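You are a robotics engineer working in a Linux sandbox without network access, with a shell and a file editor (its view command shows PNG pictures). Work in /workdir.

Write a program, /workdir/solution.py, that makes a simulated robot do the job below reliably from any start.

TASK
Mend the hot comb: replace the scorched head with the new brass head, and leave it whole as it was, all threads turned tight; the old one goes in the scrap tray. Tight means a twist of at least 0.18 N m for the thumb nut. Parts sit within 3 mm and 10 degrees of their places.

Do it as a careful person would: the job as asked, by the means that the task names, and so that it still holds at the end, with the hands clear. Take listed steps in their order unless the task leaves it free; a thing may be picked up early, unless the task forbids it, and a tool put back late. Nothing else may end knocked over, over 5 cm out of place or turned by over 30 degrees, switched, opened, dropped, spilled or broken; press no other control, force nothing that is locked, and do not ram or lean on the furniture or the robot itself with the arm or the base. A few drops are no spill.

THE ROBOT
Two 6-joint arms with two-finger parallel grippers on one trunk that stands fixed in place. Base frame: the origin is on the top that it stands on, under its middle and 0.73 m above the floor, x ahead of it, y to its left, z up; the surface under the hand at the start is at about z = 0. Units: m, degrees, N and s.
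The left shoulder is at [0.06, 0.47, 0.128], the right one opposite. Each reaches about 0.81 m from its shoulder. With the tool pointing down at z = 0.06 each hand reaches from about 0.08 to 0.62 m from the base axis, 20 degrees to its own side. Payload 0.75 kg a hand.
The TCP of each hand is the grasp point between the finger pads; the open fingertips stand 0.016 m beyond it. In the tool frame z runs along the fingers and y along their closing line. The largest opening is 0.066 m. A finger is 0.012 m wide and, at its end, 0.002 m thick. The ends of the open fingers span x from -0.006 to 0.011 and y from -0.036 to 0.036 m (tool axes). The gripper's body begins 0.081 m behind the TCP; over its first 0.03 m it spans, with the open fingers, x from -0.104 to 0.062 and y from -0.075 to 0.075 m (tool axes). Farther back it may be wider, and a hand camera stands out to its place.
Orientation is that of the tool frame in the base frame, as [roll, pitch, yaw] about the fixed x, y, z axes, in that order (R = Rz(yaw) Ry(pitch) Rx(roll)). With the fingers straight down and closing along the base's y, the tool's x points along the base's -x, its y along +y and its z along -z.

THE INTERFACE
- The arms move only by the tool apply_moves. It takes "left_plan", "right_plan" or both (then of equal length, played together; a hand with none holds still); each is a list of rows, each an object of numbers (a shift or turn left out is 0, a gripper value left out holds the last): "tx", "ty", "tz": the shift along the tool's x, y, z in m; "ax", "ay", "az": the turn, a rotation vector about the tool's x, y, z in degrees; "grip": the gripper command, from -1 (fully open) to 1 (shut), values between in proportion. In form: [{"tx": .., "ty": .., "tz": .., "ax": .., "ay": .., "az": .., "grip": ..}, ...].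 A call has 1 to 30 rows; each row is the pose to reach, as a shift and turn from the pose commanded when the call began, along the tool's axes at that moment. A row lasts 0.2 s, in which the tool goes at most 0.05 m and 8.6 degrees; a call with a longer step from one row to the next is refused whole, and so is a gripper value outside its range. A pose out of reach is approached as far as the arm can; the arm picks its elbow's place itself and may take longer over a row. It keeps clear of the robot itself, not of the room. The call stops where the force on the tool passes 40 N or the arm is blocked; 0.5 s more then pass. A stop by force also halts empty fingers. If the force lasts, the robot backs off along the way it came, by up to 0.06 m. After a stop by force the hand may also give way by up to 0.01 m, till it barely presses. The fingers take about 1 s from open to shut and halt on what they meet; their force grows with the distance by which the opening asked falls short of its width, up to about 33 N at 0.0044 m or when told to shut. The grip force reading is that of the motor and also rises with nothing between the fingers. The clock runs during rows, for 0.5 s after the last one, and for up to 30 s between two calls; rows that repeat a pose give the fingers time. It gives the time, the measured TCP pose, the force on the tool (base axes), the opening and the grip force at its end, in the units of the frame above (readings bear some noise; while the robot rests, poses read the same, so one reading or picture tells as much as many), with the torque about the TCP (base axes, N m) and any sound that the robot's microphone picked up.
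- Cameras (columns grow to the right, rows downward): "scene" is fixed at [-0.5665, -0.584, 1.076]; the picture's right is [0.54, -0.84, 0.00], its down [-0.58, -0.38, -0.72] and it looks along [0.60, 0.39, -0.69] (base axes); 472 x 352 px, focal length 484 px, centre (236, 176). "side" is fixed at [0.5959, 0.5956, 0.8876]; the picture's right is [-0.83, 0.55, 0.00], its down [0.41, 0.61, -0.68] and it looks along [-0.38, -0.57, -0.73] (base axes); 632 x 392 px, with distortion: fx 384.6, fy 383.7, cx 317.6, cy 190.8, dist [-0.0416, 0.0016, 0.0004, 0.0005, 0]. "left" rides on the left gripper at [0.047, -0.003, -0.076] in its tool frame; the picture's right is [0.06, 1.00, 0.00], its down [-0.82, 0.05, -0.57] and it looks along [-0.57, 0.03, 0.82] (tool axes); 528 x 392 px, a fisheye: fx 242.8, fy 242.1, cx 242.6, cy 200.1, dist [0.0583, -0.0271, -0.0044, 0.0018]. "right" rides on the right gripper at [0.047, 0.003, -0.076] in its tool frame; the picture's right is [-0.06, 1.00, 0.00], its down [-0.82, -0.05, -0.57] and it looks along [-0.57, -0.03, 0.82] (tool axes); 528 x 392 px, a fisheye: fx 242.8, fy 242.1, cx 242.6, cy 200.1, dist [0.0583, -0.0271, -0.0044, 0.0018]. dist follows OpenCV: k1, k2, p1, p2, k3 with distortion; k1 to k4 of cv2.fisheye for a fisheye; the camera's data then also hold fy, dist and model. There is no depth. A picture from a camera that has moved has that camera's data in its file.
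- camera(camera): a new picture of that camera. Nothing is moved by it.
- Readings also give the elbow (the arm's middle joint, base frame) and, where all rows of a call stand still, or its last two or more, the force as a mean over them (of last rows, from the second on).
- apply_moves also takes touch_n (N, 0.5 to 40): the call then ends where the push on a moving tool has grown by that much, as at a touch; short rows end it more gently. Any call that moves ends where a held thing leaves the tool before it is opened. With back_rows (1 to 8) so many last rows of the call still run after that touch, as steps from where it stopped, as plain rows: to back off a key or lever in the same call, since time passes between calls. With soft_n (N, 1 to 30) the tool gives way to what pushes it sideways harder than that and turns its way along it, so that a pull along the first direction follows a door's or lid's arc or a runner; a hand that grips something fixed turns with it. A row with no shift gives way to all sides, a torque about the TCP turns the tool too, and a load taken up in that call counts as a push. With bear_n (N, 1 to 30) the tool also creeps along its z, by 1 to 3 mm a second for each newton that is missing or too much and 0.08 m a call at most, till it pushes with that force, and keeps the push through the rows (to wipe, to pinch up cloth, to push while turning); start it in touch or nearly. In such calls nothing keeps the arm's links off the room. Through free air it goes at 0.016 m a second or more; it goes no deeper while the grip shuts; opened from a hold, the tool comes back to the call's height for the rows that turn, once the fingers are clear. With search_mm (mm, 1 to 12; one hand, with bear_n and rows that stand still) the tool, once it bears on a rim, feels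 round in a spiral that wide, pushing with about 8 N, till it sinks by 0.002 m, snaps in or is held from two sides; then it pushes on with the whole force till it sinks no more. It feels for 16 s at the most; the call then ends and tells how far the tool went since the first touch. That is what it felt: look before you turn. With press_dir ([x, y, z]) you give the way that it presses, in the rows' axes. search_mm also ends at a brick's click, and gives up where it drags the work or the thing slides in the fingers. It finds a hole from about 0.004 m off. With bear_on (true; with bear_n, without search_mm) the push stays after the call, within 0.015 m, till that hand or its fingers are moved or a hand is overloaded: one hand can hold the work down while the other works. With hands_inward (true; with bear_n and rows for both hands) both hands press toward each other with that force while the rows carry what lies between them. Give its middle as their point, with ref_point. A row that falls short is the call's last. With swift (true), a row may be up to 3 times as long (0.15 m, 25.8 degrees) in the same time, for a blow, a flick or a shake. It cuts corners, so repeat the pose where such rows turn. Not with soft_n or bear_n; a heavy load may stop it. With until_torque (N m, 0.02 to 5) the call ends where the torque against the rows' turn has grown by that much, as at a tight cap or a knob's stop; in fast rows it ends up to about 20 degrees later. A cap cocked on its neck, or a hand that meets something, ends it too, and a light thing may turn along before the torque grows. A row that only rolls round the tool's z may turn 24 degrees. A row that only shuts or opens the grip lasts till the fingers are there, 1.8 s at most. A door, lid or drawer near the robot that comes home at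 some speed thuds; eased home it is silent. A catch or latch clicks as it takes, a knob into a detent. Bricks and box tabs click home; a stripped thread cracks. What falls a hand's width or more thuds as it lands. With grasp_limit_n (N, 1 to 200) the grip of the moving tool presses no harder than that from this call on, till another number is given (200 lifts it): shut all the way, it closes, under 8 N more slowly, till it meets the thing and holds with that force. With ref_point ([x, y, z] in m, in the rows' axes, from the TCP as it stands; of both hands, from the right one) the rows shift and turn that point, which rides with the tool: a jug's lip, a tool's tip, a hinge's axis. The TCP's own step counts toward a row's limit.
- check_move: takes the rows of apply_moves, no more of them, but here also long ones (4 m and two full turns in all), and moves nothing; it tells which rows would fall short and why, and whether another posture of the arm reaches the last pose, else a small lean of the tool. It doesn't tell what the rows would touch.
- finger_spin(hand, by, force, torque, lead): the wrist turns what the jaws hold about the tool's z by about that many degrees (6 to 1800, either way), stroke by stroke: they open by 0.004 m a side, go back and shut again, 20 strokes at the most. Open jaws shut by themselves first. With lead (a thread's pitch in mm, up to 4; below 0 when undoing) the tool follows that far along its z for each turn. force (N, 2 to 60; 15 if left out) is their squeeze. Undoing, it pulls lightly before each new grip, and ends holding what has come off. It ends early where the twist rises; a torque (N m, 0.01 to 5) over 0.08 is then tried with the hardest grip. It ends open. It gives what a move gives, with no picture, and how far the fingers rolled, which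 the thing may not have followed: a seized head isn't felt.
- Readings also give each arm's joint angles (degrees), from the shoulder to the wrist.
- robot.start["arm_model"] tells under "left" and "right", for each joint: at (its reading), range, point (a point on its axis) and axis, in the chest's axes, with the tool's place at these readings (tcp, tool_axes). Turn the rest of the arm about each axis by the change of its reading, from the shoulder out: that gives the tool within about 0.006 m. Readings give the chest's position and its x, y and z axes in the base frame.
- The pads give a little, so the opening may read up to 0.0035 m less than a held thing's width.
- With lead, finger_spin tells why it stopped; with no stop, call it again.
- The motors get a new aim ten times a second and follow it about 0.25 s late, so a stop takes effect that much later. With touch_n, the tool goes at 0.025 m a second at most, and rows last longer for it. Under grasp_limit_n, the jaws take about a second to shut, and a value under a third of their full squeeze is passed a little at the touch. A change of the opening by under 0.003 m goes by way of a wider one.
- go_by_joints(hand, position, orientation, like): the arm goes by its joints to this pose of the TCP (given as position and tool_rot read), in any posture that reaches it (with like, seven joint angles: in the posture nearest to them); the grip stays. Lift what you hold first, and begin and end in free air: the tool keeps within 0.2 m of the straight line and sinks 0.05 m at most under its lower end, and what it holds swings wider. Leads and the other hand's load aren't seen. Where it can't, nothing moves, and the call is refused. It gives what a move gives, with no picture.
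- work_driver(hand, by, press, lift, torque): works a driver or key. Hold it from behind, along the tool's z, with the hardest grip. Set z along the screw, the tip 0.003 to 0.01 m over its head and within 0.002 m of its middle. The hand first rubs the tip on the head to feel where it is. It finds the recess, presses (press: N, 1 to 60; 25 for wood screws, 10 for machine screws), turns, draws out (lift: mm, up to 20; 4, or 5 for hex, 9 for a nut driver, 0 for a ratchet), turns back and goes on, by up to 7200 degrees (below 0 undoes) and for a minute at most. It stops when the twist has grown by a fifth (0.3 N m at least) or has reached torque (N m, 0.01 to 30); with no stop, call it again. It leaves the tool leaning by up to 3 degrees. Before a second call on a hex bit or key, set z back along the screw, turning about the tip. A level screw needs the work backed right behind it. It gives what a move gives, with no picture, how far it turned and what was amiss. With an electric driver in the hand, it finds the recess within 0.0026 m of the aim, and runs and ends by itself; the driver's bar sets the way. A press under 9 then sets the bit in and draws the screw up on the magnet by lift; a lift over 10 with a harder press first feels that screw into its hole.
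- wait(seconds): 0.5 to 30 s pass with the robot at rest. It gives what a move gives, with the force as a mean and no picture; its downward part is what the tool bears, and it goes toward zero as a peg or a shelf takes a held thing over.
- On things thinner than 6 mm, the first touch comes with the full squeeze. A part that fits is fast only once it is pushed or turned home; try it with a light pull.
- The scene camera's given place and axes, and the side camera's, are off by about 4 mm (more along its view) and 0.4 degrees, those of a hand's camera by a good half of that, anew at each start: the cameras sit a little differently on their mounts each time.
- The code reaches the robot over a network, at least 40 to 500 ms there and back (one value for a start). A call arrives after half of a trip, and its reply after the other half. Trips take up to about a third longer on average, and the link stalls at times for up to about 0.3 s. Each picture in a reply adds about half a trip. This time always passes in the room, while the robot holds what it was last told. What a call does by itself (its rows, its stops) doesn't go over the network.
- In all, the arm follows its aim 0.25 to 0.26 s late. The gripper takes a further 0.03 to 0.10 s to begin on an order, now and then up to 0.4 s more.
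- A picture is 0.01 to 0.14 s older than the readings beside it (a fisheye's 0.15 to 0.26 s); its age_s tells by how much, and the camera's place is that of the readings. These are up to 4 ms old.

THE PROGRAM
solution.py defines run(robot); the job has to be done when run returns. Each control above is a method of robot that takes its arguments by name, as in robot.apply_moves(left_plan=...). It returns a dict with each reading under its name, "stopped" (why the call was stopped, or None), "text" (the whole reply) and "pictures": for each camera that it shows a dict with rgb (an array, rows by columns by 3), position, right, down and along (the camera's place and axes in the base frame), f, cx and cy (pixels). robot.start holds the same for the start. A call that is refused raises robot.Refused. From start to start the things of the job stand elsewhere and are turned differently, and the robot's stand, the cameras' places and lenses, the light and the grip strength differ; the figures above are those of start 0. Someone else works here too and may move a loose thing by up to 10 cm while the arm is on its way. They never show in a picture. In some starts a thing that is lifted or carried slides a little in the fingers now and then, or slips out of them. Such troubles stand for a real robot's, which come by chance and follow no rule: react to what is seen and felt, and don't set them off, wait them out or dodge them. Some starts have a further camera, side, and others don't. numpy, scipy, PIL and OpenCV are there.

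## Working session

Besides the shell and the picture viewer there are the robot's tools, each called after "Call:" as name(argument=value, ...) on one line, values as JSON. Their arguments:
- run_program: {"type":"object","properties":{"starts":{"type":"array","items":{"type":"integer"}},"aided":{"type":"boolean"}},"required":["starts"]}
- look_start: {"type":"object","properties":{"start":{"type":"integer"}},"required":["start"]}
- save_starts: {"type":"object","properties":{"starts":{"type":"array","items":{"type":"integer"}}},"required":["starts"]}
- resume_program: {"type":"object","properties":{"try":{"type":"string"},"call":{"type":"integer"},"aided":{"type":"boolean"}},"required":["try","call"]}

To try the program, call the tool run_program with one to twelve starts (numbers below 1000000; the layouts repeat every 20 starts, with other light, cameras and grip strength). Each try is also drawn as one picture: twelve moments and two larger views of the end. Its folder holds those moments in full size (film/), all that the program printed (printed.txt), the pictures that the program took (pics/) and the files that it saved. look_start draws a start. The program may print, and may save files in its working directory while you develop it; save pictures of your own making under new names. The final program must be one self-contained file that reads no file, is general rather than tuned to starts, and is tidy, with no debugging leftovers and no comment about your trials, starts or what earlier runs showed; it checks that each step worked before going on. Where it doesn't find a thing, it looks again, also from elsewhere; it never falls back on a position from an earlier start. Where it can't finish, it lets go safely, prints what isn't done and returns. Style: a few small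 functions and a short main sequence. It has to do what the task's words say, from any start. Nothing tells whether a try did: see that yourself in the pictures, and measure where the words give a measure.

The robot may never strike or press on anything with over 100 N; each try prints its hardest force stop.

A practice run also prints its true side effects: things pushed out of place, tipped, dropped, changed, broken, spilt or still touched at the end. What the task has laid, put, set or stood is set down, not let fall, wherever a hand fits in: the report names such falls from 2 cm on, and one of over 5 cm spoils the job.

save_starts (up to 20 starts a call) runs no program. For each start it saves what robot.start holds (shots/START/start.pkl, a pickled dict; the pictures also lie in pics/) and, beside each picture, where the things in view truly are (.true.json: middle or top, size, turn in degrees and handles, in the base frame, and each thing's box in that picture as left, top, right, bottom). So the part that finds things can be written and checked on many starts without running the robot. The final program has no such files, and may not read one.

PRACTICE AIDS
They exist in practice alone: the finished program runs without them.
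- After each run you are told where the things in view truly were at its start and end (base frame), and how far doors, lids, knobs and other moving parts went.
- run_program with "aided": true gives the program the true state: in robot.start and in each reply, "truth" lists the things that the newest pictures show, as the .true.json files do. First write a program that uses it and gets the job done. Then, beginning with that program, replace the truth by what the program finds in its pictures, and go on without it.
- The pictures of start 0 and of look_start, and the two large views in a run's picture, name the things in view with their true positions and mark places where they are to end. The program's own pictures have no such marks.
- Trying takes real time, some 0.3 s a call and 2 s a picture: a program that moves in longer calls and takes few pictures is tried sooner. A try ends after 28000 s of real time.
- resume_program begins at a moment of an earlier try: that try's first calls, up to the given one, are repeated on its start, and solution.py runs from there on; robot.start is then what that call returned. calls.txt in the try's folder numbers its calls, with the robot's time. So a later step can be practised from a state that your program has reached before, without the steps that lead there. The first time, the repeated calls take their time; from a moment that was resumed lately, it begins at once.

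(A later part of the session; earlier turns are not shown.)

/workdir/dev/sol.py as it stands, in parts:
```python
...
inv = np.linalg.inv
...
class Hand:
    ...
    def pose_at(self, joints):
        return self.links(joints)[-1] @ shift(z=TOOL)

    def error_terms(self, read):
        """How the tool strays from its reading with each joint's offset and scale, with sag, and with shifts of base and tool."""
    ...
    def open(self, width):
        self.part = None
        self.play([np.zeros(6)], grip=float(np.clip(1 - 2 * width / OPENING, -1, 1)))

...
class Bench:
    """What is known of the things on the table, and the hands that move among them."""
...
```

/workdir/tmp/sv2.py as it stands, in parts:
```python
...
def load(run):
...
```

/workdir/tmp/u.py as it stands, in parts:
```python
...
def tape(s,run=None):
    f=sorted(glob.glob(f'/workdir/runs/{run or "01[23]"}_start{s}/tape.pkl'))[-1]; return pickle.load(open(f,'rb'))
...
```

```bash
cd /workdir; cat dev/p3_things.py; cat tmp/pr2.py; cat tmp/pr3.py
```

```text
# ---------------------------------------------------------------- the things

class Belief:
    """A Kalman filter over the errors of the arms' readings and over the places of things."""

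    def __init__(self):
        self.mean, self.cov = np.zeros(0), np.zeros((0, 0))

    def add(self, spread):
        self.mean = np.r_[self.mean, np.zeros(len(spread))]
        self.cov = block_diag(self.cov, np.diag(np.square(spread)))
        return slice(len(self.mean) - len(spread), len(self.mean))

    def learn(self, view, thing, solids, blockers, starts=()):
        """Takes in where a picture shows a thing. Returns the share of its outline that is there, or 0 if that is too small."""
        hand, pose = view.hand, thing.pose
        effect = np.zeros((6, len(self.mean)))
        effect[:, thing.slot] = adjoint(inv(axes_of(pose)))
        effect[:, hand.slot] = -adjoint(inv(pose) @ hand.corrected(view.read)) @ hand.error_terms(view.read)
        doubt = 0.2 * ((inv(pose) @ view.pose)[:3, 3] - thing.middle) / thing.size
        noise = np.diag(np.square([0.15, 0.15, 0.4, 0.1, 0.1, 0.2])) + block_diag(np.outer(doubt, doubt), np.zeros((3, 3)))
        root = np.linalg.cholesky(effect @ self.cov @ effect.T + noise)
        score, _, x, cov = best_fit(view, solids, inv(view.pose) @ pose, root, blockers, starts)
        if score < SEEN or norm(x) > 7:
            return 0.0
        gain = self.cov @ effect.T @ inv(root).T
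        self.mean = self.mean + gain @ x
        self.cov = self.cov - gain @ (np.eye(6) - cov) @ gain.T
        return score


class Thing:
    """Something to be found: its shape, its colour and the ways in which it can rest on the table."""
    alike = np.eye(4)[None]

    def __init__(self, belief, name, solids, colour, rests=(np.eye(4),), patch=None):
        self.belief, self.name, self.solids, self.colour = belief, name, solids, colour
        self.patch = patch or solids
        self.points = np.vstack([solid.points for solid in solids])
        points = np.vstack([solid.points for solid in self.patch])
        self.middle = (points.min(axis=0) + points.max(axis=0)) / 2
        self.size = np.sort(np.ptp(points, axis=0))[1:].mean()
        self.stances = [shift(z=-apply(rest, points)[:, 2].min()) @ rest for rest in rests]
        self.guess = self.slot = None

    def put(self, pose, mm, degrees, floor=0.0):
        """Starts a new estimate at a pose, laid flat in the nearest stance."""
        pose, stance = max(product(pose @ self.alike, self.stances), key=lambda pair: round(pair[0][2, :3] @ pair[1][2, :3], 3))
        spin = pose[:2, :3] @ stance[:2, :3].T
        heading = bearing(spin[1, 0] - spin[0, 1], spin[0, 0] + spin[1, 1])
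        self.guess = shift(pose[0, 3], pose[1, 3], floor) @ turn('z', heading) @ stance
        self.slot = self.belief.add([mm, mm, 0.3, 0.3, 0.3, degrees])

    @property
    def pose(self):
        return shift(*self.guess[:3, 3]) @ nudge(self.belief.mean[self.slot]) @ axes_of(self.guess)


GRASP = np.dtype([('tool', float, (4, 4)), ('width', float)])


class Part(Thing):
    """A part of the comb: the height of its seat and that below which nothing can catch it on its way there,
    its grasps as (tool pose, width), and the turns that leave it alike."""

    def __init__(self, belief, name, solids, colour, heights, grasps, alike, **options):
        super().__init__(belief, name, solids, colour, **options)
        self.seat, self.uncaught = heights
        self.alike, self.last_held, self.tried = np.array(alike), None, []
        self.grasps = np.array(grasps, GRASP)


def fingers(width):
    corners = np.array([(8.4, 0, 15.5), (-1.75, 0, 15.5), (8.4, 1, 15.5), (-1.75, 1, 15.5),
                        (-26.2, 6.8, -52), (19.2, 25.7, -40), (19.2, 5.6, -40), (-26.2, 28, -52)]) + (0, width / 2, 0)
    return [Solid(corners * (1, side, 1)) for side in (1, -1)]


def knuckles(width):
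    return [Solid(list(product((-35, 22), side * (width / 2 + np.array([4, 40])), (-38, -75)))) for side in (1, -1)]


# The comb's own axes: the origin is on its rod's axis, x runs along the teeth, z up.
FOOT = [lathe((46.2, 0), (46.2, 6), (26.3, 29.3)), prism([(-66.3, 12), (66.3, 12)], 0, 1)]
HANDLE = [lathe((15.3, 29.5), (16.7, 60), (16.4, 85), (14.2, 113.7)), lathe((20.9, 113.7), (20.9, 118.9)), lathe((8.3, 118.9), (8.3, 135))]
ROD = [prism([(3.7, 3.4), (-3.8, 5.1)], 135, 218), lathe((2.8, 218), (2.8, 228), (2.2, 231))]
HEAD = [lathe((9.25, 0), (9.25, 72)), prism([(6, 6.15), (36, 1.63)], 0, 72)]
GUARD = [Solid(np.vstack([lathe((13.43, 0), (13.43, 12)).points, prism([(34.5, 5.85), (37.3, 3.97), (38.5, 1.2)], 0, 12).points]))]
NUT = [lathe((13.0, 0), (13.0, 16)), lathe((12.0, 16), (12.0, 20))]
TRAY = [Solid(np.vstack([prism([(-70, 55), (70, 55)], 0, 1).points, prism([(-75, 60), (75, 60)], 24, 25).points]))]
ROD_TIP, NUT_SEAT, NUT_LOOSE, TRAY_FLOOR = 231.0, 219.0, 225.0, 4.0
END_FOR_END = shift(z=72) @ turn('x', 180)
ON_SIDE = turn('y', 12) @ turn('x', 90)
ACROSS = 44.8
PAD = np.array([3.3, 0, 11])
FINGERTIP = np.array([(8.4, 0, 15.5), (-1.75, 0, 15.5)])


def head_grasps():
    """By the spine, or, for a head that lies on its side, across from the spine to the teeth, with the finger there a little lower."""
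    spine = [(shift(z=z) @ aim(heading, lean) @ shift(*-PAD), 18.5)
             for z, heading, lean in product((22, 36, 50), (0, 180), range(-180, 180, 10))]
    across = []
    for flip, heading, lean in product((np.eye(4), END_FOR_END), (90, -90), (-40, -35, -30, -15, 0, 15, 35, 40, 45)):
        depth = 5.5 + apply(aim(heading, lean), FINGERTIP)[:, 2].min()
        across.append((flip @ inv(ON_SIDE) @ shift(13.2, -36, -depth) @ turn('y', 5) @ aim(heading, lean), ACROSS))
    return spine + across


def guard_grasps():
    return [(shift(z=8.5) @ aim(heading, lean) @ shift(*-PAD), 26.5) for heading, lean in product((0, 180), range(-30, 50, 10))]


def nut_grasps():
    return [(shift(z=10) @ aim(heading, lean) @ shift(*-PAD), 26.0) for heading, lean in product(range(0, 360, 30), range(-180, 180, 10))]


def tabletop(blue, green, light):
    return (np.abs(blue) < 0.09) & (np.abs(green) < 0.08) & (light > -0.6)


def white(blue, green, light):
    return (blue < -0.15) & (blue > -0.5) & (np.abs(green) < 0.1) & (light > -0.25)


def grey(blue, green, light):
    return (blue < -0.06) & (blue > -0.5) & (np.abs(green) < 0.1)


def black(blue, green, light):
    return (blue > -0.5) & (np.abs(green) < 0.1) & (light < np.where(blue < -0.06, -0.4, -0.9))


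def brown(blue, green, light):
    return (blue < -0.15) & (green > -0.1) & (light < -0.6)


def brassy(blue, green, light):
    return (blue < -0.45) & (green > 0.15 * (-blue - 0.2))


def pink(blue, green, light):
    return green < -0.2


import pickle,numpy as np
from scipy.optimize import minimize
from scipy.linalg import block_diag
np.set_printoptions(precision=2,suppress=True,linewidth=200)
D=pickle.load(open('pa.pkl','rb'))+pickle.load(open('pb.pkl','rb'))
G={}
for d in D: G.setdefault((d['run'],d['side']),[]).append(d)
print(len(D),len(G))
Y=np.array([np.r_[d['read'][:3,:3]@d['y'][:3],d['read'][:3,:3]@d['y'][3:]] for d in D])
print('mean',Y.mean(0),'sd',Y.std(0),'max',np.abs(Y).max(0))
P=[(np.concatenate([d['y'] for d in g]),np.vstack([d['E'] for d in g]),block_diag(*[d['cov'] for d in g]),len(g),g[0]['side']) for g in G.values()]
idx=[0,1,2,3,4,5, 6,7,8,9,10,11, 12,13, 14,14,15, 16,16,17, 18,18,18]
def nll(p,mean=None):
    s=np.exp(p[:19])[idx]; n=np.exp(p[19:21]); t=0
    for y,E,C,k,side in P:
        S=E*s**2@E.T+C+np.diag(np.tile(np.repeat(n**2,3),k)); L=np.linalg.cholesky(S); z=np.linalg.solve(L,y)
        t+=0.5*z@z+np.log(np.diag(L)).sum()
    return t
p0=np.log([2]*12+[1]*2+[3,3,.8,.8,.3,1,.2])
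r0=minimize(lambda q:nll(np.r_[p0[:19],q]),p0[19:]); print('present',r0.fun,np.exp(r0.x))
r=minimize(nll,p0,method='L-BFGS-B',bounds=[(-3,2.5)]*21); e=np.exp(r.x); print('fit',r.fun,'\noffs',e[:6],'\nslopes',e[6:12],'\nsag',e[12:14],'base',e[14:16],'tool',e[16:19],'noise',e[19:])
s=e[:19][idx]; X=[]
for y,E,C,k,side in P:
    S=E*s**2@E.T+C+np.diag(np.tile(np.repeat(e[19:]**2,3),k)); X.append(s**2*(E.T@np.linalg.solve(S,y)))
X=np.array(X); print('post mean',X.mean(0)); print('post sd',X.std(0)); print('post max',np.abs(X).max(0)); print(np.corrcoef(X[:,:6].T))
import sys,pickle,re
sys.path[:0]=['/workdir/old/025','/workdir/tmp']
from sol import *
out=[]
for run in sys.argv[2:]:
    T=pickle.load(open(run+'/tape.pkl','rb')); log=open(run+'/log.txt').read()
    seen={}
    for m in re.finditer(r'\[(\d+)\]   see (comb|thumb nut|heat guard|brass head|scrap tray) (\S+)',log): seen.setdefault(int(m[1]),[]).append((m[2],float(m[3])))
    loads={int(n) for n in re.findall(r'\[(\d+)\]   load',log)}
    class R: start=T[0][2]
    r=R(); b=Bench(r); views=[]; truth={}; last=r.start; N={t.name:t for t in b.things}; n=0
    for name,kw,rep in T:
        if isinstance(rep,str): n+=1; continue
        for t in rep.get('truth') or []: truth[t['name']]=t
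        if name=='apply_moves': last=rep
        if name=='camera':
            h=[h for h in b.hands if h.side==kw['camera']][0]; h.reading=last; r.camera=lambda camera:rep
            v=View(h,rep['pictures'][h.side]); v.n=n; v.truth=dict(truth); views.append(v)
        n+=1
    for h in b.hands:
        h.calibrate([v for v in views[:8] if v.hand is h])
        i=np.arange(6)+h.slot.start; b.belief.cov[i,i]=np.square([1.2,1.2,1.2,3,3,3])
    c=1000*np.array(views[7].truth['thumb nut']['centre']); C=shift(c[0],c[1],0)@turn('z',-100); S=b.shape(b.comb)
    sight={v:recognise(v,b.comb,S,v.blockers) for v in views[:8]}
    b.comb.put(C,0.4,0.3)
    for v in sorted(views[:8],key=lambda v:-max([m for m,p,f in sight[v] if norm(p[:2,3]-c[:2])<80],default=0)): b.belief.learn(v,b.comb,S,v.blockers,[f for *_,f in sight[v]])
    k=0
    for v in views:
        if v in sight: th,P,S=b.comb,C,b.shape(b.comb)
        else:
            s=seen.get(v.n,[])
            if len(s)!=1 or s[0][1]<0.55 or v.n in loads: continue
            th=N[s[0][0]]
            if th is b.comb:
                b.stack={}
                for p in (b.old_head,b.new_head,b.guard,b.nut):
                    t=v.truth.get(p.name)
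                    if t and t['centre'][2]>0.15 and norm(1000*np.array(t['centre'][:2])-c[:2])<20: b.stack[p]=1000*t['centre'][2]-p.middle[2]
                P=C
            else:
                t=v.truth[th.name]
                if t.get('tilt')!=0: continue
                P=shift(1000*t['centre'][0],1000*t['centre'][1],0)@turn('z',t['yaw'])@shift(-th.middle[0],0,0); th.put(P,0.4,0.4)
            S=b.shape(th); o=np.arange(6)+v.hand.slot.start; b.belief.cov[o,o]+=0.25**2
            if not b.belief.learn(v,th,S,v.blockers): continue
        g=inv(v.pose)@P; W=np.diag([6,6,6,1.5,1.5,1.5]); root=adjoint(inv(g))@W
        score,fit,x,cov=refine(v,S,g,root,v.blockers)
        if score<0.56: continue
        tool=P@inv(fit)@inv(v.hand.mount); A=adjoint(v.hand.mount)@W; B=adjoint(inv(tool)@P)@np.diag([.4,.4,.3,.1,.1,60 if th is b.nut else .3])
        out.append(dict(run=run,side=v.hand.side,n=v.n,thing=th.name,y=step_of(inv(v.read)@tool),cov=A@cov@A.T+(0 if th is b.comb else B@B.T),E=v.hand.error_terms(v.read),J=v.hand.joints(v.read),read=v.read,shoulder=v.hand.shoulder)); k+=1
    print(run[-12:],k,flush=True)
    pickle.dump(out,open(sys.argv[1],'wb'))
```

```bash
cd /workdir; cat dev/p1_geo.py dev/p2_fit.py
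```

```text
"""Replaces the scorched head of the hot comb with the brass one. Lengths are in mm, angles in degrees, poses are 4 x 4."""
from contextlib import suppress
from functools import cached_property
from itertools import chain, product

import cv2
import numpy as np
from scipy import ndimage
from scipy.linalg import block_diag
from scipy.spatial import ConvexHull, cKDTree
from scipy.spatial.transform import Rotation

# ---------------------------------------------------------------- geometry

inv = np.linalg.inv
norm = np.linalg.norm


def shift(x=0.0, y=0.0, z=0.0):
    pose = np.zeros(np.broadcast(x, y, z).shape + (4, 4)) + np.eye(4)
    pose[..., 0, 3], pose[..., 1, 3], pose[..., 2, 3] = x, y, z
    return pose


def turn(axis, degrees):
    i, j = {'x': (1, 2), 'y': (2, 0), 'z': (0, 1)}[axis]
    pose = np.zeros(np.shape(degrees) + (4, 4)) + np.eye(4)
    pose[..., i, i] = pose[..., j, j] = np.cos(np.radians(degrees))
    pose[..., j, i] = np.sin(np.radians(degrees))
    pose[..., i, j] = -pose[..., j, i]
    return pose


def frame(position, rotation):
    pose = shift(*position)
    pose[:3, :3] = rotation
    return pose


def nudge(step):
    """The pose that a step (shift and rotation vector) leads to."""
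    pose = shift(*step[..., :3].T)
    pose[..., :3, :3] = Rotation.from_rotvec(step[..., 3:], degrees=True).as_matrix()
    return pose


def step_of(pose):
    return np.r_[pose[:3, 3], Rotation.from_matrix(pose[:3, :3]).as_rotvec(degrees=True)]


def adjoint(pose):
    """Carries a small step in the axes of pose over to the outer axes."""
    axes = pose[:3, :3]
    return np.block([[axes, np.radians(np.cross(pose[:3, 3], axes.T).T)], [np.zeros((3, 3)), axes]])


def apply(pose, points):
    return np.asarray(points) @ np.swapaxes(pose[..., :3, :3], -1, -2) + (pose[:3, 3] if pose.ndim == 2 else pose[..., None, :3, 3])


def unit(v):
    return v / np.maximum(norm(v, axis=-1, keepdims=True), 1e-12)


def bearing(y, x):
    return np.degrees(np.arctan2(y, x))


def angle(cosine):
    return np.degrees(np.arccos(np.clip(cosine, -1, 1)))


def axes_of(pose):
    return frame((0, 0, 0), pose[:3, :3])


def near(a, b, mm, degrees):
    step = step_of(inv(a) @ b)
    return norm(step[:3]) < mm and norm(step[3:]) < degrees


def aim(heading, lean):
    """Tool axes: fingers down, then leant so that they and the camera point toward heading."""
    return turn('z', heading) @ turn('y', 180 - np.asarray(lean))


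class Solid:
    """A convex body, from its corner points."""

    def __init__(self, points):
        self.points = np.asarray(points, float)
        hull = ConvexHull(self.points)
        face, corner = np.nonzero(hull.neighbors > np.arange(len(hull.neighbors))[:, None])
        sides = hull.equations[np.c_[face, hull.neighbors[face, corner]]]
        bend = np.sum(sides[:, 0, :3] * sides[:, 1, :3], axis=1)
        keep = bend < 0.99999
        self.ends = np.c_[hull.simplices[face, (corner + 1) % 3], hull.simplices[face, (corner + 2) % 3]][keep]
        self.sides, self.sharp = sides[keep], bend[keep] < 0.5
        self.planes = np.unique(hull.equations.round(5), axis=0)
        self.wire = np.vstack([np.linspace(a, b, int(norm(b - a) / 4) + 2) for a, b in self.points[self.ends]])

    def edges(self, eye):
        """End points of the outline and of the sharp edges that face the eye."""
        facing = self.sides @ np.r_[eye, 1] > 0
        return self.points[self.ends[(facing[:, 0] != facing[:, 1]) | (self.sharp & facing.all(axis=1))]]

    def holds(self, points):
        return (points @ self.planes[:, :3].T + self.planes[:, 3]).max(axis=1) < 0

    def hides(self, eye, points):
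        """Whether the sight lines from the eye to the points pass through this body."""
        gap = self.planes @ np.r_[eye, 1] + 0.3
        rate = (points - eye) @ self.planes[:, :3].T
        at = -gap / np.where(np.abs(rate) < 1e-9, 1e-9, rate)
        return np.where(rate < 0, at, 0).max(axis=1) < np.where(rate >= 0, at, 1).min(axis=1)


def lathe(*profile):
    angles = np.radians(np.arange(0, 360, 10))
    return Solid([(r * np.cos(a), r * np.sin(a), z) for r, z in profile for a in angles])


def prism(half_outline, z0, z1):
    return Solid([(x, side * y, z) for x, y in half_outline for side in (1, -1) for z in (z0, z1)])


def raised(solids, z):
    return [Solid(solid.points + (0, 0, z)) for solid in solids]


# ---------------------------------------------------------------- pictures

CORNER = np.array([-80.0, -520.0])
SEEN = 0.4  # the least share of a thing's outline that a picture has to confirm
DRAWS = np.random.default_rng(0).normal(size=(1500, 6))


def camera_pose(picture):
    axes = Rotation.from_matrix(np.c_[picture['right'], picture['down'], picture['along']]).as_matrix()
    return frame(1000 * np.asarray(picture['position']), axes)


def table_grid(cell):
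    """Points of the table top round the work place, a cell apart."""
    return np.moveaxis(np.mgrid[CORNER[0]:680:cell, CORNER[1]:520:cell, 0:1], 0, -1)[:, :, 0].astype(np.float32)


def sample(image, pixels):
    return cv2.remap(image.astype(np.float32), pixels.astype(np.float32), None, cv2.INTER_LINEAR)


class View:
    """A picture of a hand's fisheye camera."""

    def __init__(self, hand, picture):
        self.hand, self.rgb = hand, np.ascontiguousarray(picture['rgb'], np.uint8)
        self.read = camera_pose(picture) @ inv(hand.given_mount)
        self.lens = np.array([[picture['f'], 0, picture['cx']], [0, picture.get('fy', picture['f']), picture['cy']], [0, 0, 1]], float)
        self.dist = np.asarray(picture['dist'], float)
        self.image = cv2.GaussianBlur(np.sqrt(self.rgb.astype(np.float32) + 8), (0, 0), 0.6)
        self.glare, self.slopes = self.rgb.min(axis=2) > 235, {}
        self.width = hand.width
        self.load = [(hand.part.solids, hand.held)] if hand.part else []

    @property
    def pose(self):
        return self.hand.corrected(self.read) @ self.hand.mount

    @property
    def blockers(self):
        """The hand and what it holds, as (solids, pose in camera axes)."""
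        tool = inv(self.hand.mount)
        return [(fingers(self.width) + knuckles(self.width), tool)] + [(solids, tool @ held) for solids, held in self.load]

    def pixels(self, points):
        """Where points (camera axes) appear."""
        r = np.maximum(norm(points[..., :2], axis=-1, keepdims=True), 1e-9)
        off = np.minimum(np.arctan2(r, points[..., 2:]), 1.4)
        return points[..., :2] / r * off * np.polyval(np.r_[self.dist[::-1], 1], off ** 2) * np.diag(self.lens)[:2] + self.lens[:2, 2]

    def within(self, pixels):
        inside = np.all((pixels > 3) & (pixels < np.array(self.rgb.shape[1::-1]) - 4), axis=-1)
        return inside & (norm(pixels - self.lens[:2, 2], axis=-1) < 1.08 * self.lens[0, 0])

    def edginess(self, normals, pixels, blur):
        """How much (up to 1) the picture, rid of finer detail, looks like an edge across each normal near each pixel."""
        if blur not in self.slopes:
            down, right = np.gradient(np.sqrt(cv2.medianBlur(self.rgb, 2 * blur + 3).astype(np.float32) + 8), axis=(0, 1))
            squares = np.dstack([np.sum(a * b, axis=2) for a, b in ((right, right), (right, down), (down, down))])
            self.slopes[blur] = cv2.GaussianBlur(squares / (squares[..., :1] + squares[..., 2:] + 0.2), (0, 0), blur)
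        weights = np.c_[normals[:, 0] ** 2, 2 * normals.prod(axis=1), normals[:, 1] ** 2]
        return np.sqrt(np.abs(np.sum(sample(self.slopes[blur], pixels) * weights, axis=-1)))

    def covered(self, bodies):
        """The pixels that bodies, as (solids, pose in camera axes), cover."""
        mask = np.zeros(self.rgb.shape[:2], np.uint8)
        for solids, pose in bodies:
            for solid in solids:
                cv2.fillConvexPoly(mask, cv2.convexHull(self.pixels(apply(pose, solid.wire)).round().astype(np.int32)), 1)
        return mask > 0

    def shown(self, blockers):
        lit = self.within(np.dstack(np.mgrid[:len(self.rgb), :self.rgb.shape[1]][::-1]))
        return ndimage.binary_erosion(lit & ~self.covered(blockers), iterations=2)

    def coloured(self, thing, pose, blockers):
        """The share of a thing's silhouette at a pose (camera axes) that has its colour."""
        inside = self.covered([(thing.patch, pose)]) & self.shown(blockers)
        return np.sum(thing.colour(*self.colours) & inside) / max(inside.sum(), 20)

    def holed(self, face):
        """Whether the middle of a round face (camera axes) is clearly darker than the rest of it."""
        rings = apply(face @ turn('z', np.arange(0, 360, 15)), [(r, 0, 0) for r in (1, 2, 3, 7, 8, 9)])
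        light = sample(self.image.mean(axis=2), self.pixels(rings))
        return np.percentile(light[:, :3], 5) < 0.85 * np.percentile(light[:, 3:], 25)

    @cached_property
    def colours(self):
        """Blueness, greenness and brightness of each pixel, against those of the table: the bluest thing at the work place."""
        red, green, blue = np.moveaxis(np.log(cv2.GaussianBlur(self.rgb.astype(np.float32), (0, 0), 0.7) + 12), -1, 0)
        tints = np.dstack([blue - red, green - (red + blue) / 2, (red + green + blue) / 3])
        near = table_grid(5)[15:-15, 15:-15]
        samples = self.flatten(tints, near)[self.flatten(self.shown(self.blockers), near) > 0.99]
        bluest = samples[samples[:, 0] > np.percentile(samples[:, 0], 90) - 0.06] if len(samples) else np.zeros((1, 3))
        return np.moveaxis(tints - np.median(bluest, axis=0), -1, 0)

    def flatten(self, image, points):
        """What an image of this view holds at a grid of points (base frame); 0 outside the picture."""
        return sample(image, self.pixels(apply(inv(self.pose), points)))


def outline(view, solids, pose, blockers=(), spacing=2.0):
    """Points along the visible edges of solids at pose (camera axes), and the edges' normals in the picture."""
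    eye = inv(pose)[:3, 3]
    edges = [solid.edges(eye) for solid in solids]
    owner = np.repeat(np.arange(len(solids)), [len(e) for e in edges])
    ends = np.vstack(edges)
    length = np.minimum(norm(np.diff(view.pixels(apply(pose, ends)), axis=1)[:, 0], axis=1), 400)
    run = np.cumsum(length)
    marks = np.arange(spacing / 2, run[-1], spacing)
    index = np.searchsorted(run, marks)
    along = ends[index, 1] - ends[index, 0]
    points = ends[index, 0] + along * ((run[index] - marks) / length[index])[:, None]
    inward = points + 0.5 * unit(np.array([solid.points.mean(axis=0) for solid in solids])[owner[index]] - points)
    seen = apply(pose, points)
    pixels = view.pixels(seen)
    keep = view.within(pixels)
    for k, solid in enumerate(solids):
        keep &= ~solid.hides(eye, points) & ~(solid.holds(inward) & (owner[index] != k))
    for others, place in blockers:
        for solid in others:
            keep &= ~solid.hides(inv(place)[:3, 3], apply(inv(place), seen))
    tangent = unit(view.pixels(apply(pose, points + unit(along) * 0.1)) - pixels)
    return points[keep], tangent[keep][:, ::-1] * [1, -1]


def nearest_edges(view, pixels, normals, reach):
    """Offset along each normal to the likeliest edge within reach (px), how distinct it is, and which side is brighter."""
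    steps = np.arange(-reach - 1.5, reach + 1.51, 0.5)
    line = pixels[:, None] + normals[:, None] * steps[:, None]
    across = normals[:, None, ::-1] * [1, -1]
    profile = sum(sample(view.image, line + k * across) for k in (-1, 0, 1)) / 3
    change = profile[:, 4:] - profile[:, :-4]
    slope = norm(change, axis=2)
    before, here, after = slope[:, :-2], slope[:, 1:-1], slope[:, 2:]
    steps = steps[3:-3]
    peaks = here / (here + 1.5) * ((here >= before) & (here > after)) * np.exp(-(steps / reach) ** 2)
    best = np.arange(len(pixels)), peaks.argmax(axis=1)
    fine = 0.25 * (before[best] - after[best]) / np.minimum(before[best] - 2 * here[best] + after[best], -1e-6)
    distinct = np.clip((here[best] - 0.35) / 1.2, 0, 1) * (peaks[best] > 0)
    return steps[best[1]] + np.clip(fine, -0.25, 0.25), distinct, np.tanh(change[:, 1:-1][best].sum(axis=1) / 8)


def refine(view, solids, guess, root, blockers=(), start=None, reaches=(7, 5, 4, 3, 2.5, 2, 2)):
    """Fits guess @ nudge(root @ x) to the picture's edges, with x expected near 0, give or take 1.

    Returns the share of the outline that the picture confirms, the pose, x and its covariance."""
    x = np.zeros(7)
    if start is not None:
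        x[:6] = np.linalg.solve(root, step_of(inv(guess) @ start))
    for reach in reaches:
        pose = guess @ nudge(root @ x[:6])
        points, normals = outline(view, solids, pose, blockers)
        if len(points) < 12:
            return 0.0, guess, np.zeros(6), np.eye(6)
        pixels = view.pixels(apply(pose, points))
        offset, distinct, brighter = nearest_edges(view, pixels, normals, reach)
        moved = np.array([view.pixels(apply(guess @ nudge(root @ (x[:6] + d)), points)) for d in np.eye(6) * 1e-3])
        bloom = 0.3 * brighter
        jacobian = np.c_[np.sum((moved - pixels) * normals, axis=2).T / 1e-3, bloom]
        offset, step = offset - bloom * x[6], np.zeros(7)
        for scale in (reach / 2, reach / 3, reach / 4):
            weight = distinct / (1 + ((offset - jacobian @ step) / scale) ** 2) ** 2 / (2.5 * scale) ** 2
            cov = inv(jacobian.T * weight @ jacobian + np.eye(7))
            step = cov @ (jacobian.T * weight @ offset - x)
        x = x + step
    return np.mean(distinct * np.exp(-(offset - jacobian @ step) ** 2)), guess @ nudge(root @ x[:6]), x[:6], cov[:6, :6]


def likely_poses(view, solids, guess, root, blockers):
    """Draws poses round the guess, and then ever closer round those whose outlines lie best on the picture's edges."""
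    points, normals = outline(view, solids, guess, blockers, spacing=6)
    best = [np.zeros(6)]
    for spread, blur, count in ((1.6, 4, 16), (0.5, 2, 12), (0.15, 1, 4)) if len(points) else ():
        xs = np.resize(best, DRAWS.shape) + spread * DRAWS
        pixels = view.pixels(apply(guess @ nudge(xs @ root.T), points))
        scores = view.edginess(normals, pixels, blur).mean(axis=1) - 0.002 * np.sum(xs ** 2, axis=1)
        best = []
        while len(best) < count and scores.max() > -np.inf:
            best.append(xs[scores.argmax()])
            scores[norm(pixels - pixels[scores.argmax()], axis=2).mean(axis=1) < 2 + blur] = -np.inf
    return guess @ nudge(np.array(best) @ root.T)


def best_fit(view, solids, guess, root, blockers, starts=()):
    starts = [guess, *starts, *likely_poses(view, solids, guess, root, blockers)]
    return max((refine(view, solids, guess, root, blockers, start) for start in starts), key=merit)


def merit(fit):
    return fit[0] - 0.004 * fit[2] @ fit[2]


def recognise(view, thing, solids, blockers):
    """The likeliest sightings of a thing, as (merit, resting pose, fitted pose in camera axes)."""
    sightings = []
    for match, pose in spot(view, thing, blockers):
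        if match > 0.3:
            root = adjoint(inv(axes_of(pose))) @ np.diag([8, 8, 6, 2, 2, 10])
            score, fit, _, _ = refine(view, solids, inv(view.pose) @ pose, root, blockers)
            sightings += [(score * match, pose, fit)] if score > 0.3 else []
    return sorted(sightings, key=lambda item: -item[0])[:4]


def spot(view, thing, blockers):
    """Resting poses of a thing whose silhouette matches a patch of its colour, as (match, pose): the best few for each patch and stance."""
    cell, eye = 2.0, view.pose[:3, 3]
    signed = np.where(thing.colour(*view.colours), 1, np.where(view.glare, 0, -1)) * view.shown(blockers)
    flat = view.flatten(signed, table_grid(cell))
    size = thing.size / cell
    patches = cv2.GaussianBlur(flat, (0, 0), size / 4) - 0.7 * cv2.GaussianBlur(flat, (0, 0), size)
    peaks = np.argwhere((patches == ndimage.maximum_filter(patches, int(size))) & (cv2.GaussianBlur(flat, (0, 0), size / 8) > 0.2))
    found = []
    for peak, stance in product(sorted(peaks, key=lambda at: -patches[tuple(at)])[:4], thing.stances):
        tries = []
        for heading in range(0, 360, 15):
            pose = turn('z', heading) @ stance
            middle = apply(pose, thing.middle)
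            shrink = 1 - middle[2] / eye[2]
            pose = shift(*(eye[:2] + (CORNER + peak * cell - eye[:2]) * shrink - middle[:2])) @ pose
            sights = [apply(pose, solid.points) - eye for solid in thing.patch]
            shadows = [(eye[:2] + s[:, :2] * eye[2] / np.maximum(-s[:, 2:], eye[2] / 4) - CORNER) / cell for s in sights]
            match, offset = match_silhouette(flat, shadows)
            tries.append((match, shift(*(offset * cell * shrink)) @ pose))
        found += sorted(tries, key=lambda item: -item[0])[:6 if len(thing.stances) == 1 else 2]
    return found


def match_silhouette(flat, shadows, rim=4, play=7):
    """How well (up to 1) the convex shadows cover a patch in flat and no more, and the shift in cells at which they do."""
    low = np.vstack(shadows).min(axis=0).astype(int) - rim - 1
    inside = np.zeros(np.vstack(shadows).max(axis=0).astype(int) + rim + 2 - low, np.uint8)
    for shadow in shadows:
        cv2.fillConvexPoly(inside, cv2.convexHull(((shadow - low)[:, ::-1] * 8).round().astype(np.int32)), 1, shift=3)
    around = cv2.dilate(inside, np.ones((2 * rim + 1, 2 * rim + 1))) - inside
    template = (inside / inside.sum() - around / around.sum()).astype(np.float32) / 2
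    window = cv2.warpAffine(flat, np.c_[np.eye(2), play - low[::-1]], tuple(int(n) + 2 * play for n in inside.shape[::-1]))
    matches = cv2.matchTemplate(window, template, cv2.TM_CCORR)
    return matches.max(), np.array(np.unravel_index(matches.argmax(), matches.shape)) - play
```

```bash
cd /workdir; cat dev/freeze.sh; cat dev/dbg.py; cat tmp/sv.py; cat tmp/snap.py; cat tmp/r1.py; cat tmp/f5.py; cat tmp/o1.txt tmp/o2.txt
```

```text
#!/bin/bash
# usage: freeze.sh TAG ['extra args for quiet']  -> frozen copy in old/TAG, solution.py = stub
cd /workdir; python dev/build.py; mkdir -p old/$1; cp dev/sol.py dev/harness.py old/$1/; sed "s#/workdir/dev#/workdir/old/$1#" dev/dbg.py > old/$1/dbg.py
printf "import sys; sys.path.insert(0,'/workdir/old/$1')\nimport dbg\ndef run(robot): dbg.quiet(robot$2)\n" > solution.py
import sys; sys.path.insert(0,'/workdir/dev')
import sol
from sol import *
from harness import taped, Tape
np.set_printoptions(precision=1,suppress=True,linewidth=200)
NAMES={'comb':'thumb nut'}
def hook(robot):
    def stamp(): return '[%d]'%robot.n
    def wrap(obj,name,after):
        f=getattr(obj,name); f=getattr(f,'orig',f)
        def g(*a,**k):
            r=f(*a,**k); after(r,*a,**k); return r
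        g.orig=f; setattr(obj,name,g)
    def tr(name):
        t=robot.truth.get(name)
        return None if t is None else '%s y%s t%s%s'%((1000*np.array(t['centre'])).round().astype(int),t['yaw'],t.get('tilt'),'' if t['at']==len(robot.tape)-1 else ' (old)')
    def conf(r,b,view,thing):
        th=b.comb if thing in b.stack else thing
        p=th.pose; print(stamp(),'  see',th.name,'%.2f'%b.belief.last[0],'|x| %.1f'%b.belief.last[1],'at',p[:3,3],'yaw %.1f'%bearing(p[1,0],p[0,0]),'dhand',step_of(inv(b.belief.last[2])@inv(view.pose)@p))
    wrap(Bench,'confirm',conf)
    f=getattr(Belief.learn,'orig',Belief.learn)
    def learn(s,view,thing,*a,**k):
        before=inv(view.pose)@thing.pose; r=f(s,view,thing,*a,**k); s.last=(sol.LAST[0],norm(sol.LAST[2]),before); return r
    learn.orig=f; Belief.learn=learn
    sol.HIST=[]
    def bf(r,*a,**k): sol.HIST=sol.HIST[-2:]+[r[0]]; sol.LAST=r
    wrap(sol,'best_fit',bf)
    def plan(r,b,part,goals):
        h,g,goal=r; T=b.place(part)@g['tool']; G=goal@g['tool']
        print(stamp(),'PLAN',part.name,h.side,'w',g['width'],'pick',T[:3,3],'lean %.0f'%bearing(-T[2,0],-T[2,2]),'hd %.0f'%bearing(T[0,1]*-1,T[1,1]),'goal',goal[:3,3],'lean %.0f'%bearing(-G[2,0],-G[2,2]),'hd %.0f'%bearing(G[0,1]*-1,G[1,1]),'direct' if any(np.array_equal(goal,w) for w in goals) else 'DETOUR')
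    wrap(Bench,'plan',plan)
    wrap(Bench,'cheapest',lambda r,*a:print('     opt %.1f'%r[0],end=''))
    def find(r,b,thing,views): print(stamp(),'find',thing.name,len(views),r,thing.pose[:3,3] if r else '',apply(thing.pose,thing.middle) if r else '','truth',tr(NAMES.get(thing.name,thing.name)))
    wrap(Bench,'find',find)
    def load(r,h):
        p=inv(B[0].comb.pose)@h.pose@h.held
        print(stamp(),'  load %.2f/%.2f/%.2f'%tuple(sol.HIST),'slip',step_of(inv(shift(*PAD))@h.held@h.grasp['tool']@shift(*PAD)),'in comb',step_of(p) if p[2,2]>0 else step_of(p@END_FOR_END),'mid',apply(h.pose@h.held,h.part.middle),'truth',tr(h.part.name))
    wrap(Hand,'look_past_load',load)
    def mor(r,b,v,part): print(stamp(),'  on rod',part.name,b.stack.get(part),'col %.2f'%sol.COL,'truth',tr(part.name))
    wrap(Bench,'measure_on_rod',mor)
    def col(r,*a): sol.COL=r
    wrap(View,'coloured',col); sol.COL=0
    def rd(tag):
        def f(r,h,*a,**k):
            R=h.reading; print(stamp(),' ',tag,a if tag!='approach' else step_of(inv(a[0])@h.pose),k or '','t',R['time'],'p',h.pose[:3,3],'w %.1f'%h.width,'F',R[h.side+'_force'],'M',R[h.side+'_moment'],(R['stopped'] or '')[:110],[l for l in R['text'].split('\n') if not l.startswith(('left','right','chest','time','stopped'))] or '')
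        return f
    for n in ('press','shut','approach','roll'): wrap(Hand,n,rd(n))
    B=[]
    wrap(Bench,'__init__',lambda r,b,*a:B.append(b))
    def mis(r,e,*a): print(stamp(),'MISHAP',a,np.round(sol.HIST,2).tolist() if 'shifted' in a[0] else '')
    Mishap.__init__=lambda e,*a:mis(0,e,*a)

import io, contextlib
def quiet(robot, old=None, upto=None, fn=None):
    """runs with the log going to log.txt, and prints only a digest"""
    buf=io.StringIO()
    def main(t): hook(t); (fn or sol.run)(t)
    try:
        with contextlib.redirect_stdout(buf): taped(main,robot,old,upto)
    finally:
        open('log.txt','w').write(buf.getvalue())
        print('\n'.join(l[:160] for l in buf.getvalue().split('\n') if any(k in l for k in ('MISHAP','Not done','mended','MISMATCH')))[-1200:])

def exp_nut(robot):
    b=Bench(robot); survey(b); nut=b.nut
    def pics(tag):
        p=apply(nut.pose,nut.middle) if nut.guess is not None else 1000*np.array(robot.truth['thumb nut']['centre'])
        for d,l in ((170,0),(70,25)):
            for v in b.circle(p*(1,1,0),d,l): print('[%d] PIC'%robot.n,tag,d,robot.truth['thumb nut'])
    def to(k):
        goals=b.free_spots()@nut.stances[k]
        cost,hand,grasp,goal=b.cheapest(nut,goals,0,b.obstacles(nut)); print('TO',k,cost)
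        b.plan=lambda *a:(hand,grasp,goal)
        take(b,nut,goals); del b.plan
        return hand,goal
    unscrew(b)
    for k in (1,2,1,0):
        set_down(b,*to(k)); pics('stance%d'%k)
    hand,goal=to(0)
    b.travel(hand,shift(z=200)@goal@inv(hand.held)); hand.open(66); hand.look(); pics('dropped')
# survey regression on tapes
import sys,pickle,glob,time
sys.path.insert(0,sys.argv[1])
from sol import *
np.set_printoptions(precision=1,suppress=True,linewidth=200)
for run in sys.argv[2:]:
    T=pickle.load(open(run+'/tape.pkl','rb'))[:40]
    class R: start=T[0][2]
    r=R(); b=Bench(r); views=[]; truth={}; last=r.start
    for n,kw,rep in T:
        for t in rep.get('truth') or []: truth.setdefault(t['name'],t)
        if n=='apply_moves': last=rep
        if n=='camera' and len(views)<8:
            h=[h for h in b.hands if h.side==kw['camera']][0]; h.reading=last; r.camera=lambda camera:rep; views.append(h.look())
    t0=time.time()
    for h in b.hands: h.calibrate([v for v in views if v.hand is h])
    out=[]
    for th,name in ((b.comb,'thumb nut'),(b.new_head,'brass head'),(b.tray,'scrap tray')):
        ok=b.find(th,views); t=truth[name]
        out.append('%s t%.0f/%s'%((apply(th.pose,th.middle)-1000*np.array(t['centre']))[:2].round(),angle(th.pose[2,2]),t.get('tilt')) if ok else 'NOT FOUND')
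    print(run[5:],out,'%.0fs'%(time.time()-t0),flush=True)
# python tmp/snap.py TAG START : replays and pickles the bench at each route / find call
import sys,io,contextlib,pickle
tag,s=sys.argv[1:3]
sys.path.insert(0,f'/workdir/old/{tag}')
import sol,harness,numpy as np
from sol import *
T=[]; snaps={'route':[],'find':[]}
def dump(b,*a):
    keep=[(h.robot,h.reading) for h in b.hands]
    for h in b.hands: h.robot=None; h.reading={k:v for k,v in h.reading.items() if k!='pictures'}
    for x in a:
        for v in (x if isinstance(x,list) else []): v.slopes={}
    blob=pickle.dumps((b,*a))
    for h,k in zip(b.hands,keep): h.robot,h.reading=k
    return blob
def wrap(name):
    f=getattr(Bench,name)
    def g(b,*a):
        if name=='route' or T[0].n>40: snaps[name].append((T[0].n,dump(b,*a),dict(T[0].truth)))
        return f(b,*a)
    setattr(Bench,name,g)
wrap('route'); wrap('find')
def main(t): T.append(t); sol.run(t)
with contextlib.redirect_stdout(io.StringIO()): harness.taped(main,None,f'/workdir/runs/{tag}_start{s}/tape.pkl',*map(int,sys.argv[3:]))
for k,v in snaps.items(): pickle.dump(v,open(f'/workdir/runs/{tag}_start{s}/{k}.pkl','wb'))
print(s,T[0].n,{k:len(v) for k,v in snaps.items()})
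import sys,pickle
sys.path.insert(0,'/workdir/dev')
import sol
from sol import *
np.set_printoptions(precision=1,suppress=True,linewidth=200)
for s in sys.argv[1:]:
    for n,blob,truth in pickle.load(open(f'/workdir/runs/024_start{s}/route.pkl','rb')):
        b,hand,goal=pickle.loads(blob)
        out=[]
        hand.follow=lambda poses,pace=30:out.append(poses)
        b.route(hand,goal)
        P=np.array([hand.pose,*out[0]])
        # dense
        D=np.array([a@nudge(step_of(inv(a)@c)*t) for a,c in zip(P[:-1],P[1:]) for t in np.arange(0,1,1/max(1,int(norm((a-c)[:3,3])/15)))])
        st=hand.strain(D,b.obstacles(),hand.width,50,load=True)
        print(s,n,hand.side,hand.part.name if hand.part else '-','from',hand.pose[:3,3],'to',goal[:3,3],'top %.0f'%P[:,2,3].max(),'n',len(D),'hit',int(np.sum((st>=100)&np.isfinite(st))),'inf',int(np.isinf(st).sum()), ''.join('X' if np.isinf(v) else '#' if v>=100 else str(min(int(v),9)) for v in st))
import sys,pickle
sys.path[:0]=['/workdir/dev','/workdir/tmp']
import sol
from sol import *
from u import draw,sheet
s=sys.argv[1]
for n,blob,truth in pickle.load(open(f'/workdir/runs/024_start{s}/find.pkl','rb')):
    b,thing,views=pickle.loads(blob)
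    t=truth[thing.name]; c=1000*np.array(t['centre'])
    r=b.find(thing,views)
    print(n,thing.name,len(views),r,apply(thing.pose,thing.middle) if r else '', 'up %.1f'%thing.pose[2,2] if r else '','truth',c,t.get('tilt'),t['at'])
022_start120 55
022_start121 28
022_start122 29
022_start125 23
022_start126 28
024_start152 34
024_start153 32
024_start154 32
024_start157 40
024_start158 33
```

```bash
cd /workdir; sleep 240; cat tmp/o1.txt tmp/o2.txt | wc -l
```

```text
30
```

```bash
cd /workdir/tmp; sleep 75; cat o1.txt o2.txt | wc -l; sed -e "s/'pa.pkl'/'pc.pkl'/; s/'pb.pkl'/'pd.pkl'/" pr2.py > pr4.py; ps aux | grep pr3 | grep -v grep | wc -l; timeout 400 python pr4.py
```

```text
36
0
1165 72
mean [ 1.21  0.9   0.29 -0.21 -0.57  1.05] sd [4.2  5.59 3.38 1.7  2.19 2.86] max [15.77 21.06 12.84  5.05  6.79 10.56]
present 1370.071638342714 [0.25 0.15]
fit 810.3181314465761 
offs [0.88 0.05 0.58 2.46 1.58 2.51] 
slopes [0.38 0.3  0.4  0.3  0.39 0.37] 
sag [0.36 0.17] base [3.78 0.97] tool [0.93 0.47 0.17] noise [0.27 0.15]
post mean [ 0.33 -0.   -0.43 -0.62  0.52 -0.45 -0.02  0.07  0.24 -0.06  0.2  -0.19  0.2   0.02  0.24  0.48 -0.01  0.25  0.    0.05 -0.07  0.08 -0.  ]
post sd [0.78 0.01 0.3  2.38 1.48 2.46 0.27 0.17 0.22 0.16 0.23 0.28 0.26 0.09 4.4  2.33 0.65 0.78 0.72 0.23 0.15 0.12 0.01]
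post max [2.1  0.02 1.07 5.43 2.87 7.85 0.99 0.62 0.89 0.55 1.13 1.28 1.05 0.31 9.97 6.62 2.07 1.94 1.69 0.81 0.41 0.38 0.04]
[[ 1.    0.22 -0.12 -0.92  0.24 -0.19]
 [ 0.22  1.   -0.07 -0.25 -0.13  0.01]
 [-0.12 -0.07  1.    0.2  -0.17 -0.03]
 [-0.92 -0.25  0.2   1.   -0.23  0.05]
 [ 0.24 -0.13 -0.17 -0.23  1.    0.15]
 [-0.19  0.01 -0.03  0.05  0.15  1.  ]]
```

```bash
cd /workdir/tmp; cat > pr5.py <<'E'
import pickle,numpy as np,sys
sys.path.insert(0,'/workdir/dev')
from sol import *
from scipy.optimize import minimize
np.set_printoptions(precision=2,suppress=True,linewidth=200)
D=pickle.load(open('pc.pkl','rb'))+pickle.load(open('pd.pkl','rb'))
G={}
for d in D: G.setdefault((d['run'],d['side']),[]).append(d)
T=pickle.load(open('/workdir/runs/025_start160/tape.pkl','rb'))
class R: start=T[0][2]
b=Bench(R()); H={h.side:h for h in b.hands}; del T
P=[]
for g in G.values():
    y,E,C=np.concatenate([d['y'] for d in g]),np.vstack([d['E'] for d in g]),block_diag(*[d['cov'] for d in g])
    C=C+np.diag(np.tile(np.repeat([.27**2,.15**2],3),len(g))); W=inv(C)
    P.append((E.T@W@E,E.T@W@y,y@W@y,g[0]['side']))
def nll(cov):
    t=0
    for A,v,q,side in P:
        S=cov[side]; M=inv(S)+A
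        t+=0.5*(q-v@np.linalg.solve(M,v))+0.5*np.linalg.slogdet(np.eye(23)+S@A)[1]
    return t
def diag(s): return {k:np.diag(np.square(s)) for k in H}
print('present',nll(diag([2]*12+[1]*2+[3]*3+[.8]*3+[.3]*3)))
print('ML diag',nll(diag([.88,.05,.58,2.46,1.58,2.51]+[.35]*6+[.36,.17,3.8,3.8,1,.93,.93,.47]+[.17]*3)))
print('moderate',nll(diag([1.1,.4,.7,2.7,1.8,2.8]+[.6]*6+[.5,.4,4,4,2,.9,.9,.6]+[.2]*3)))
def cond(s,J,sig):
    out={}
    for k,h in H.items():
        e=h.error_terms(h.pose_at(np.array(J)*[h.sign,1,1,1,1,1]))[:3]
        out[k]=inv(np.diag(1/np.square(s))+e.T@e/sig**2)
    return out
idx=[0,1,2,3,4,5]+[6]*6+[7,7,8,8,9,10,10,10,11,11,11]
def f(p): 
    e=np.exp(p[:13]); return nll(cond(e[idx],[p[13]*10,p[14]*10,p[15]*10,0,p[16]*10,0],e[12]))
p0=np.r_[np.log([1,.4,.7,2.7,1.8,2.8,.4,.4,4,2,.9,.2,3]),-5.5,1,8,8]
r=minimize(f,p0,method='L-BFGS-B',bounds=[(-3,3)]*13+[(-9,9)]*2+[(3,14)]*2); print('cond',r.fun,np.exp(r.x[:13]),r.x[13:]*10, H['left'].pose_at(np.r_[r.x[13:16]*10,0,r.x[16]*10,0])[:3,3])
# full covariance by EM
S=np.diag(np.square([1.1,.4,.7,2.7,1.8,2.8]+[.6]*6+[.5,.4,4,4,2,.9,.9,.6]+[.2]*3))
for side in H:
    X=[]
    for A,v,q,sd in P:
        if sd==side: X.append(np.linalg.solve(inv(S)+A,v))
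    X=np.array(X); i=[0,1,2,3,4,5,14,15,16]; print(side,'mean',X.mean(0)[i],'sd',X.std(0)[i]); print(np.corrcoef(X[:,i].T))
E
timeout 500 python pr5.py
```

```text
present 6699.542454957307
ML diag 6140.812430688998
moderate 6206.045068716832
cond 5969.725534001531 [ 0.87  0.13 20.09 20.09 18.41  2.53  0.38  0.31  3.84  0.9   0.88  0.18  1.68] [ -2.14   4.89 116.05  55.86] [354.45 458.89  78.98]
right mean [ 0.5  -0.   -0.63 -1.45  0.4  -0.23  0.84  0.16 -0.25] sd [0.66 0.21 0.36 1.89 1.72 2.81 5.53 2.05 1.14]
[[ 1.    0.5  -0.16 -0.86  0.   -0.11  0.07  0.34 -0.22]
 [ 0.5   1.   -0.2  -0.46 -0.11 -0.05 -0.2   0.11  0.17]
 [-0.16 -0.2   1.    0.25 -0.13 -0.09  0.11 -0.16  0.49]
 [-0.86 -0.46  0.25  1.   -0.2  -0.12 -0.09 -0.64  0.3 ]
 [ 0.   -0.11 -0.13 -0.2   1.    0.33  0.89  0.17 -0.39]
 [-0.11 -0.05 -0.09 -0.12  0.33  1.    0.22  0.48 -0.07]
 [ 0.07 -0.2   0.11 -0.09  0.89  0.22  1.    0.05 -0.29]
 [ 0.34  0.11 -0.16 -0.64  0.17  0.48  0.05  1.   -0.28]
 [-0.22  0.17  0.49  0.3  -0.39 -0.07 -0.29 -0.28  1.  ]]
left mean [ 0.18 -0.08 -0.38  0.2   0.69 -0.66 -0.32  0.48  0.23] sd [0.88 0.13 0.38 2.52 1.19 2.02 2.95 2.34 0.95]
[[ 1.   -0.39  0.1  -0.96  0.56 -0.34  0.51  0.82  0.47]
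 [-0.39  1.   -0.21  0.39 -0.2   0.08 -0.26 -0.46 -0.3 ]
 [ 0.1  -0.21  1.   -0.06 -0.23 -0.04  0.02  0.01  0.58]
 [-0.96  0.39 -0.06  1.   -0.4   0.3  -0.43 -0.85 -0.39]
 [ 0.56 -0.2  -0.23 -0.4   1.   -0.14  0.84  0.2   0.1 ]
 [-0.34  0.08 -0.04  0.3  -0.14  1.    0.03 -0.11 -0.29]
 [ 0.51 -0.26  0.02 -0.43  0.84  0.03  1.    0.23  0.12]
 [ 0.82 -0.46  0.01 -0.85  0.2  -0.11  0.23  1.    0.38]
 [ 0.47 -0.3   0.58 -0.39  0.1  -0.29  0.12  0.38  1.  ]]
```

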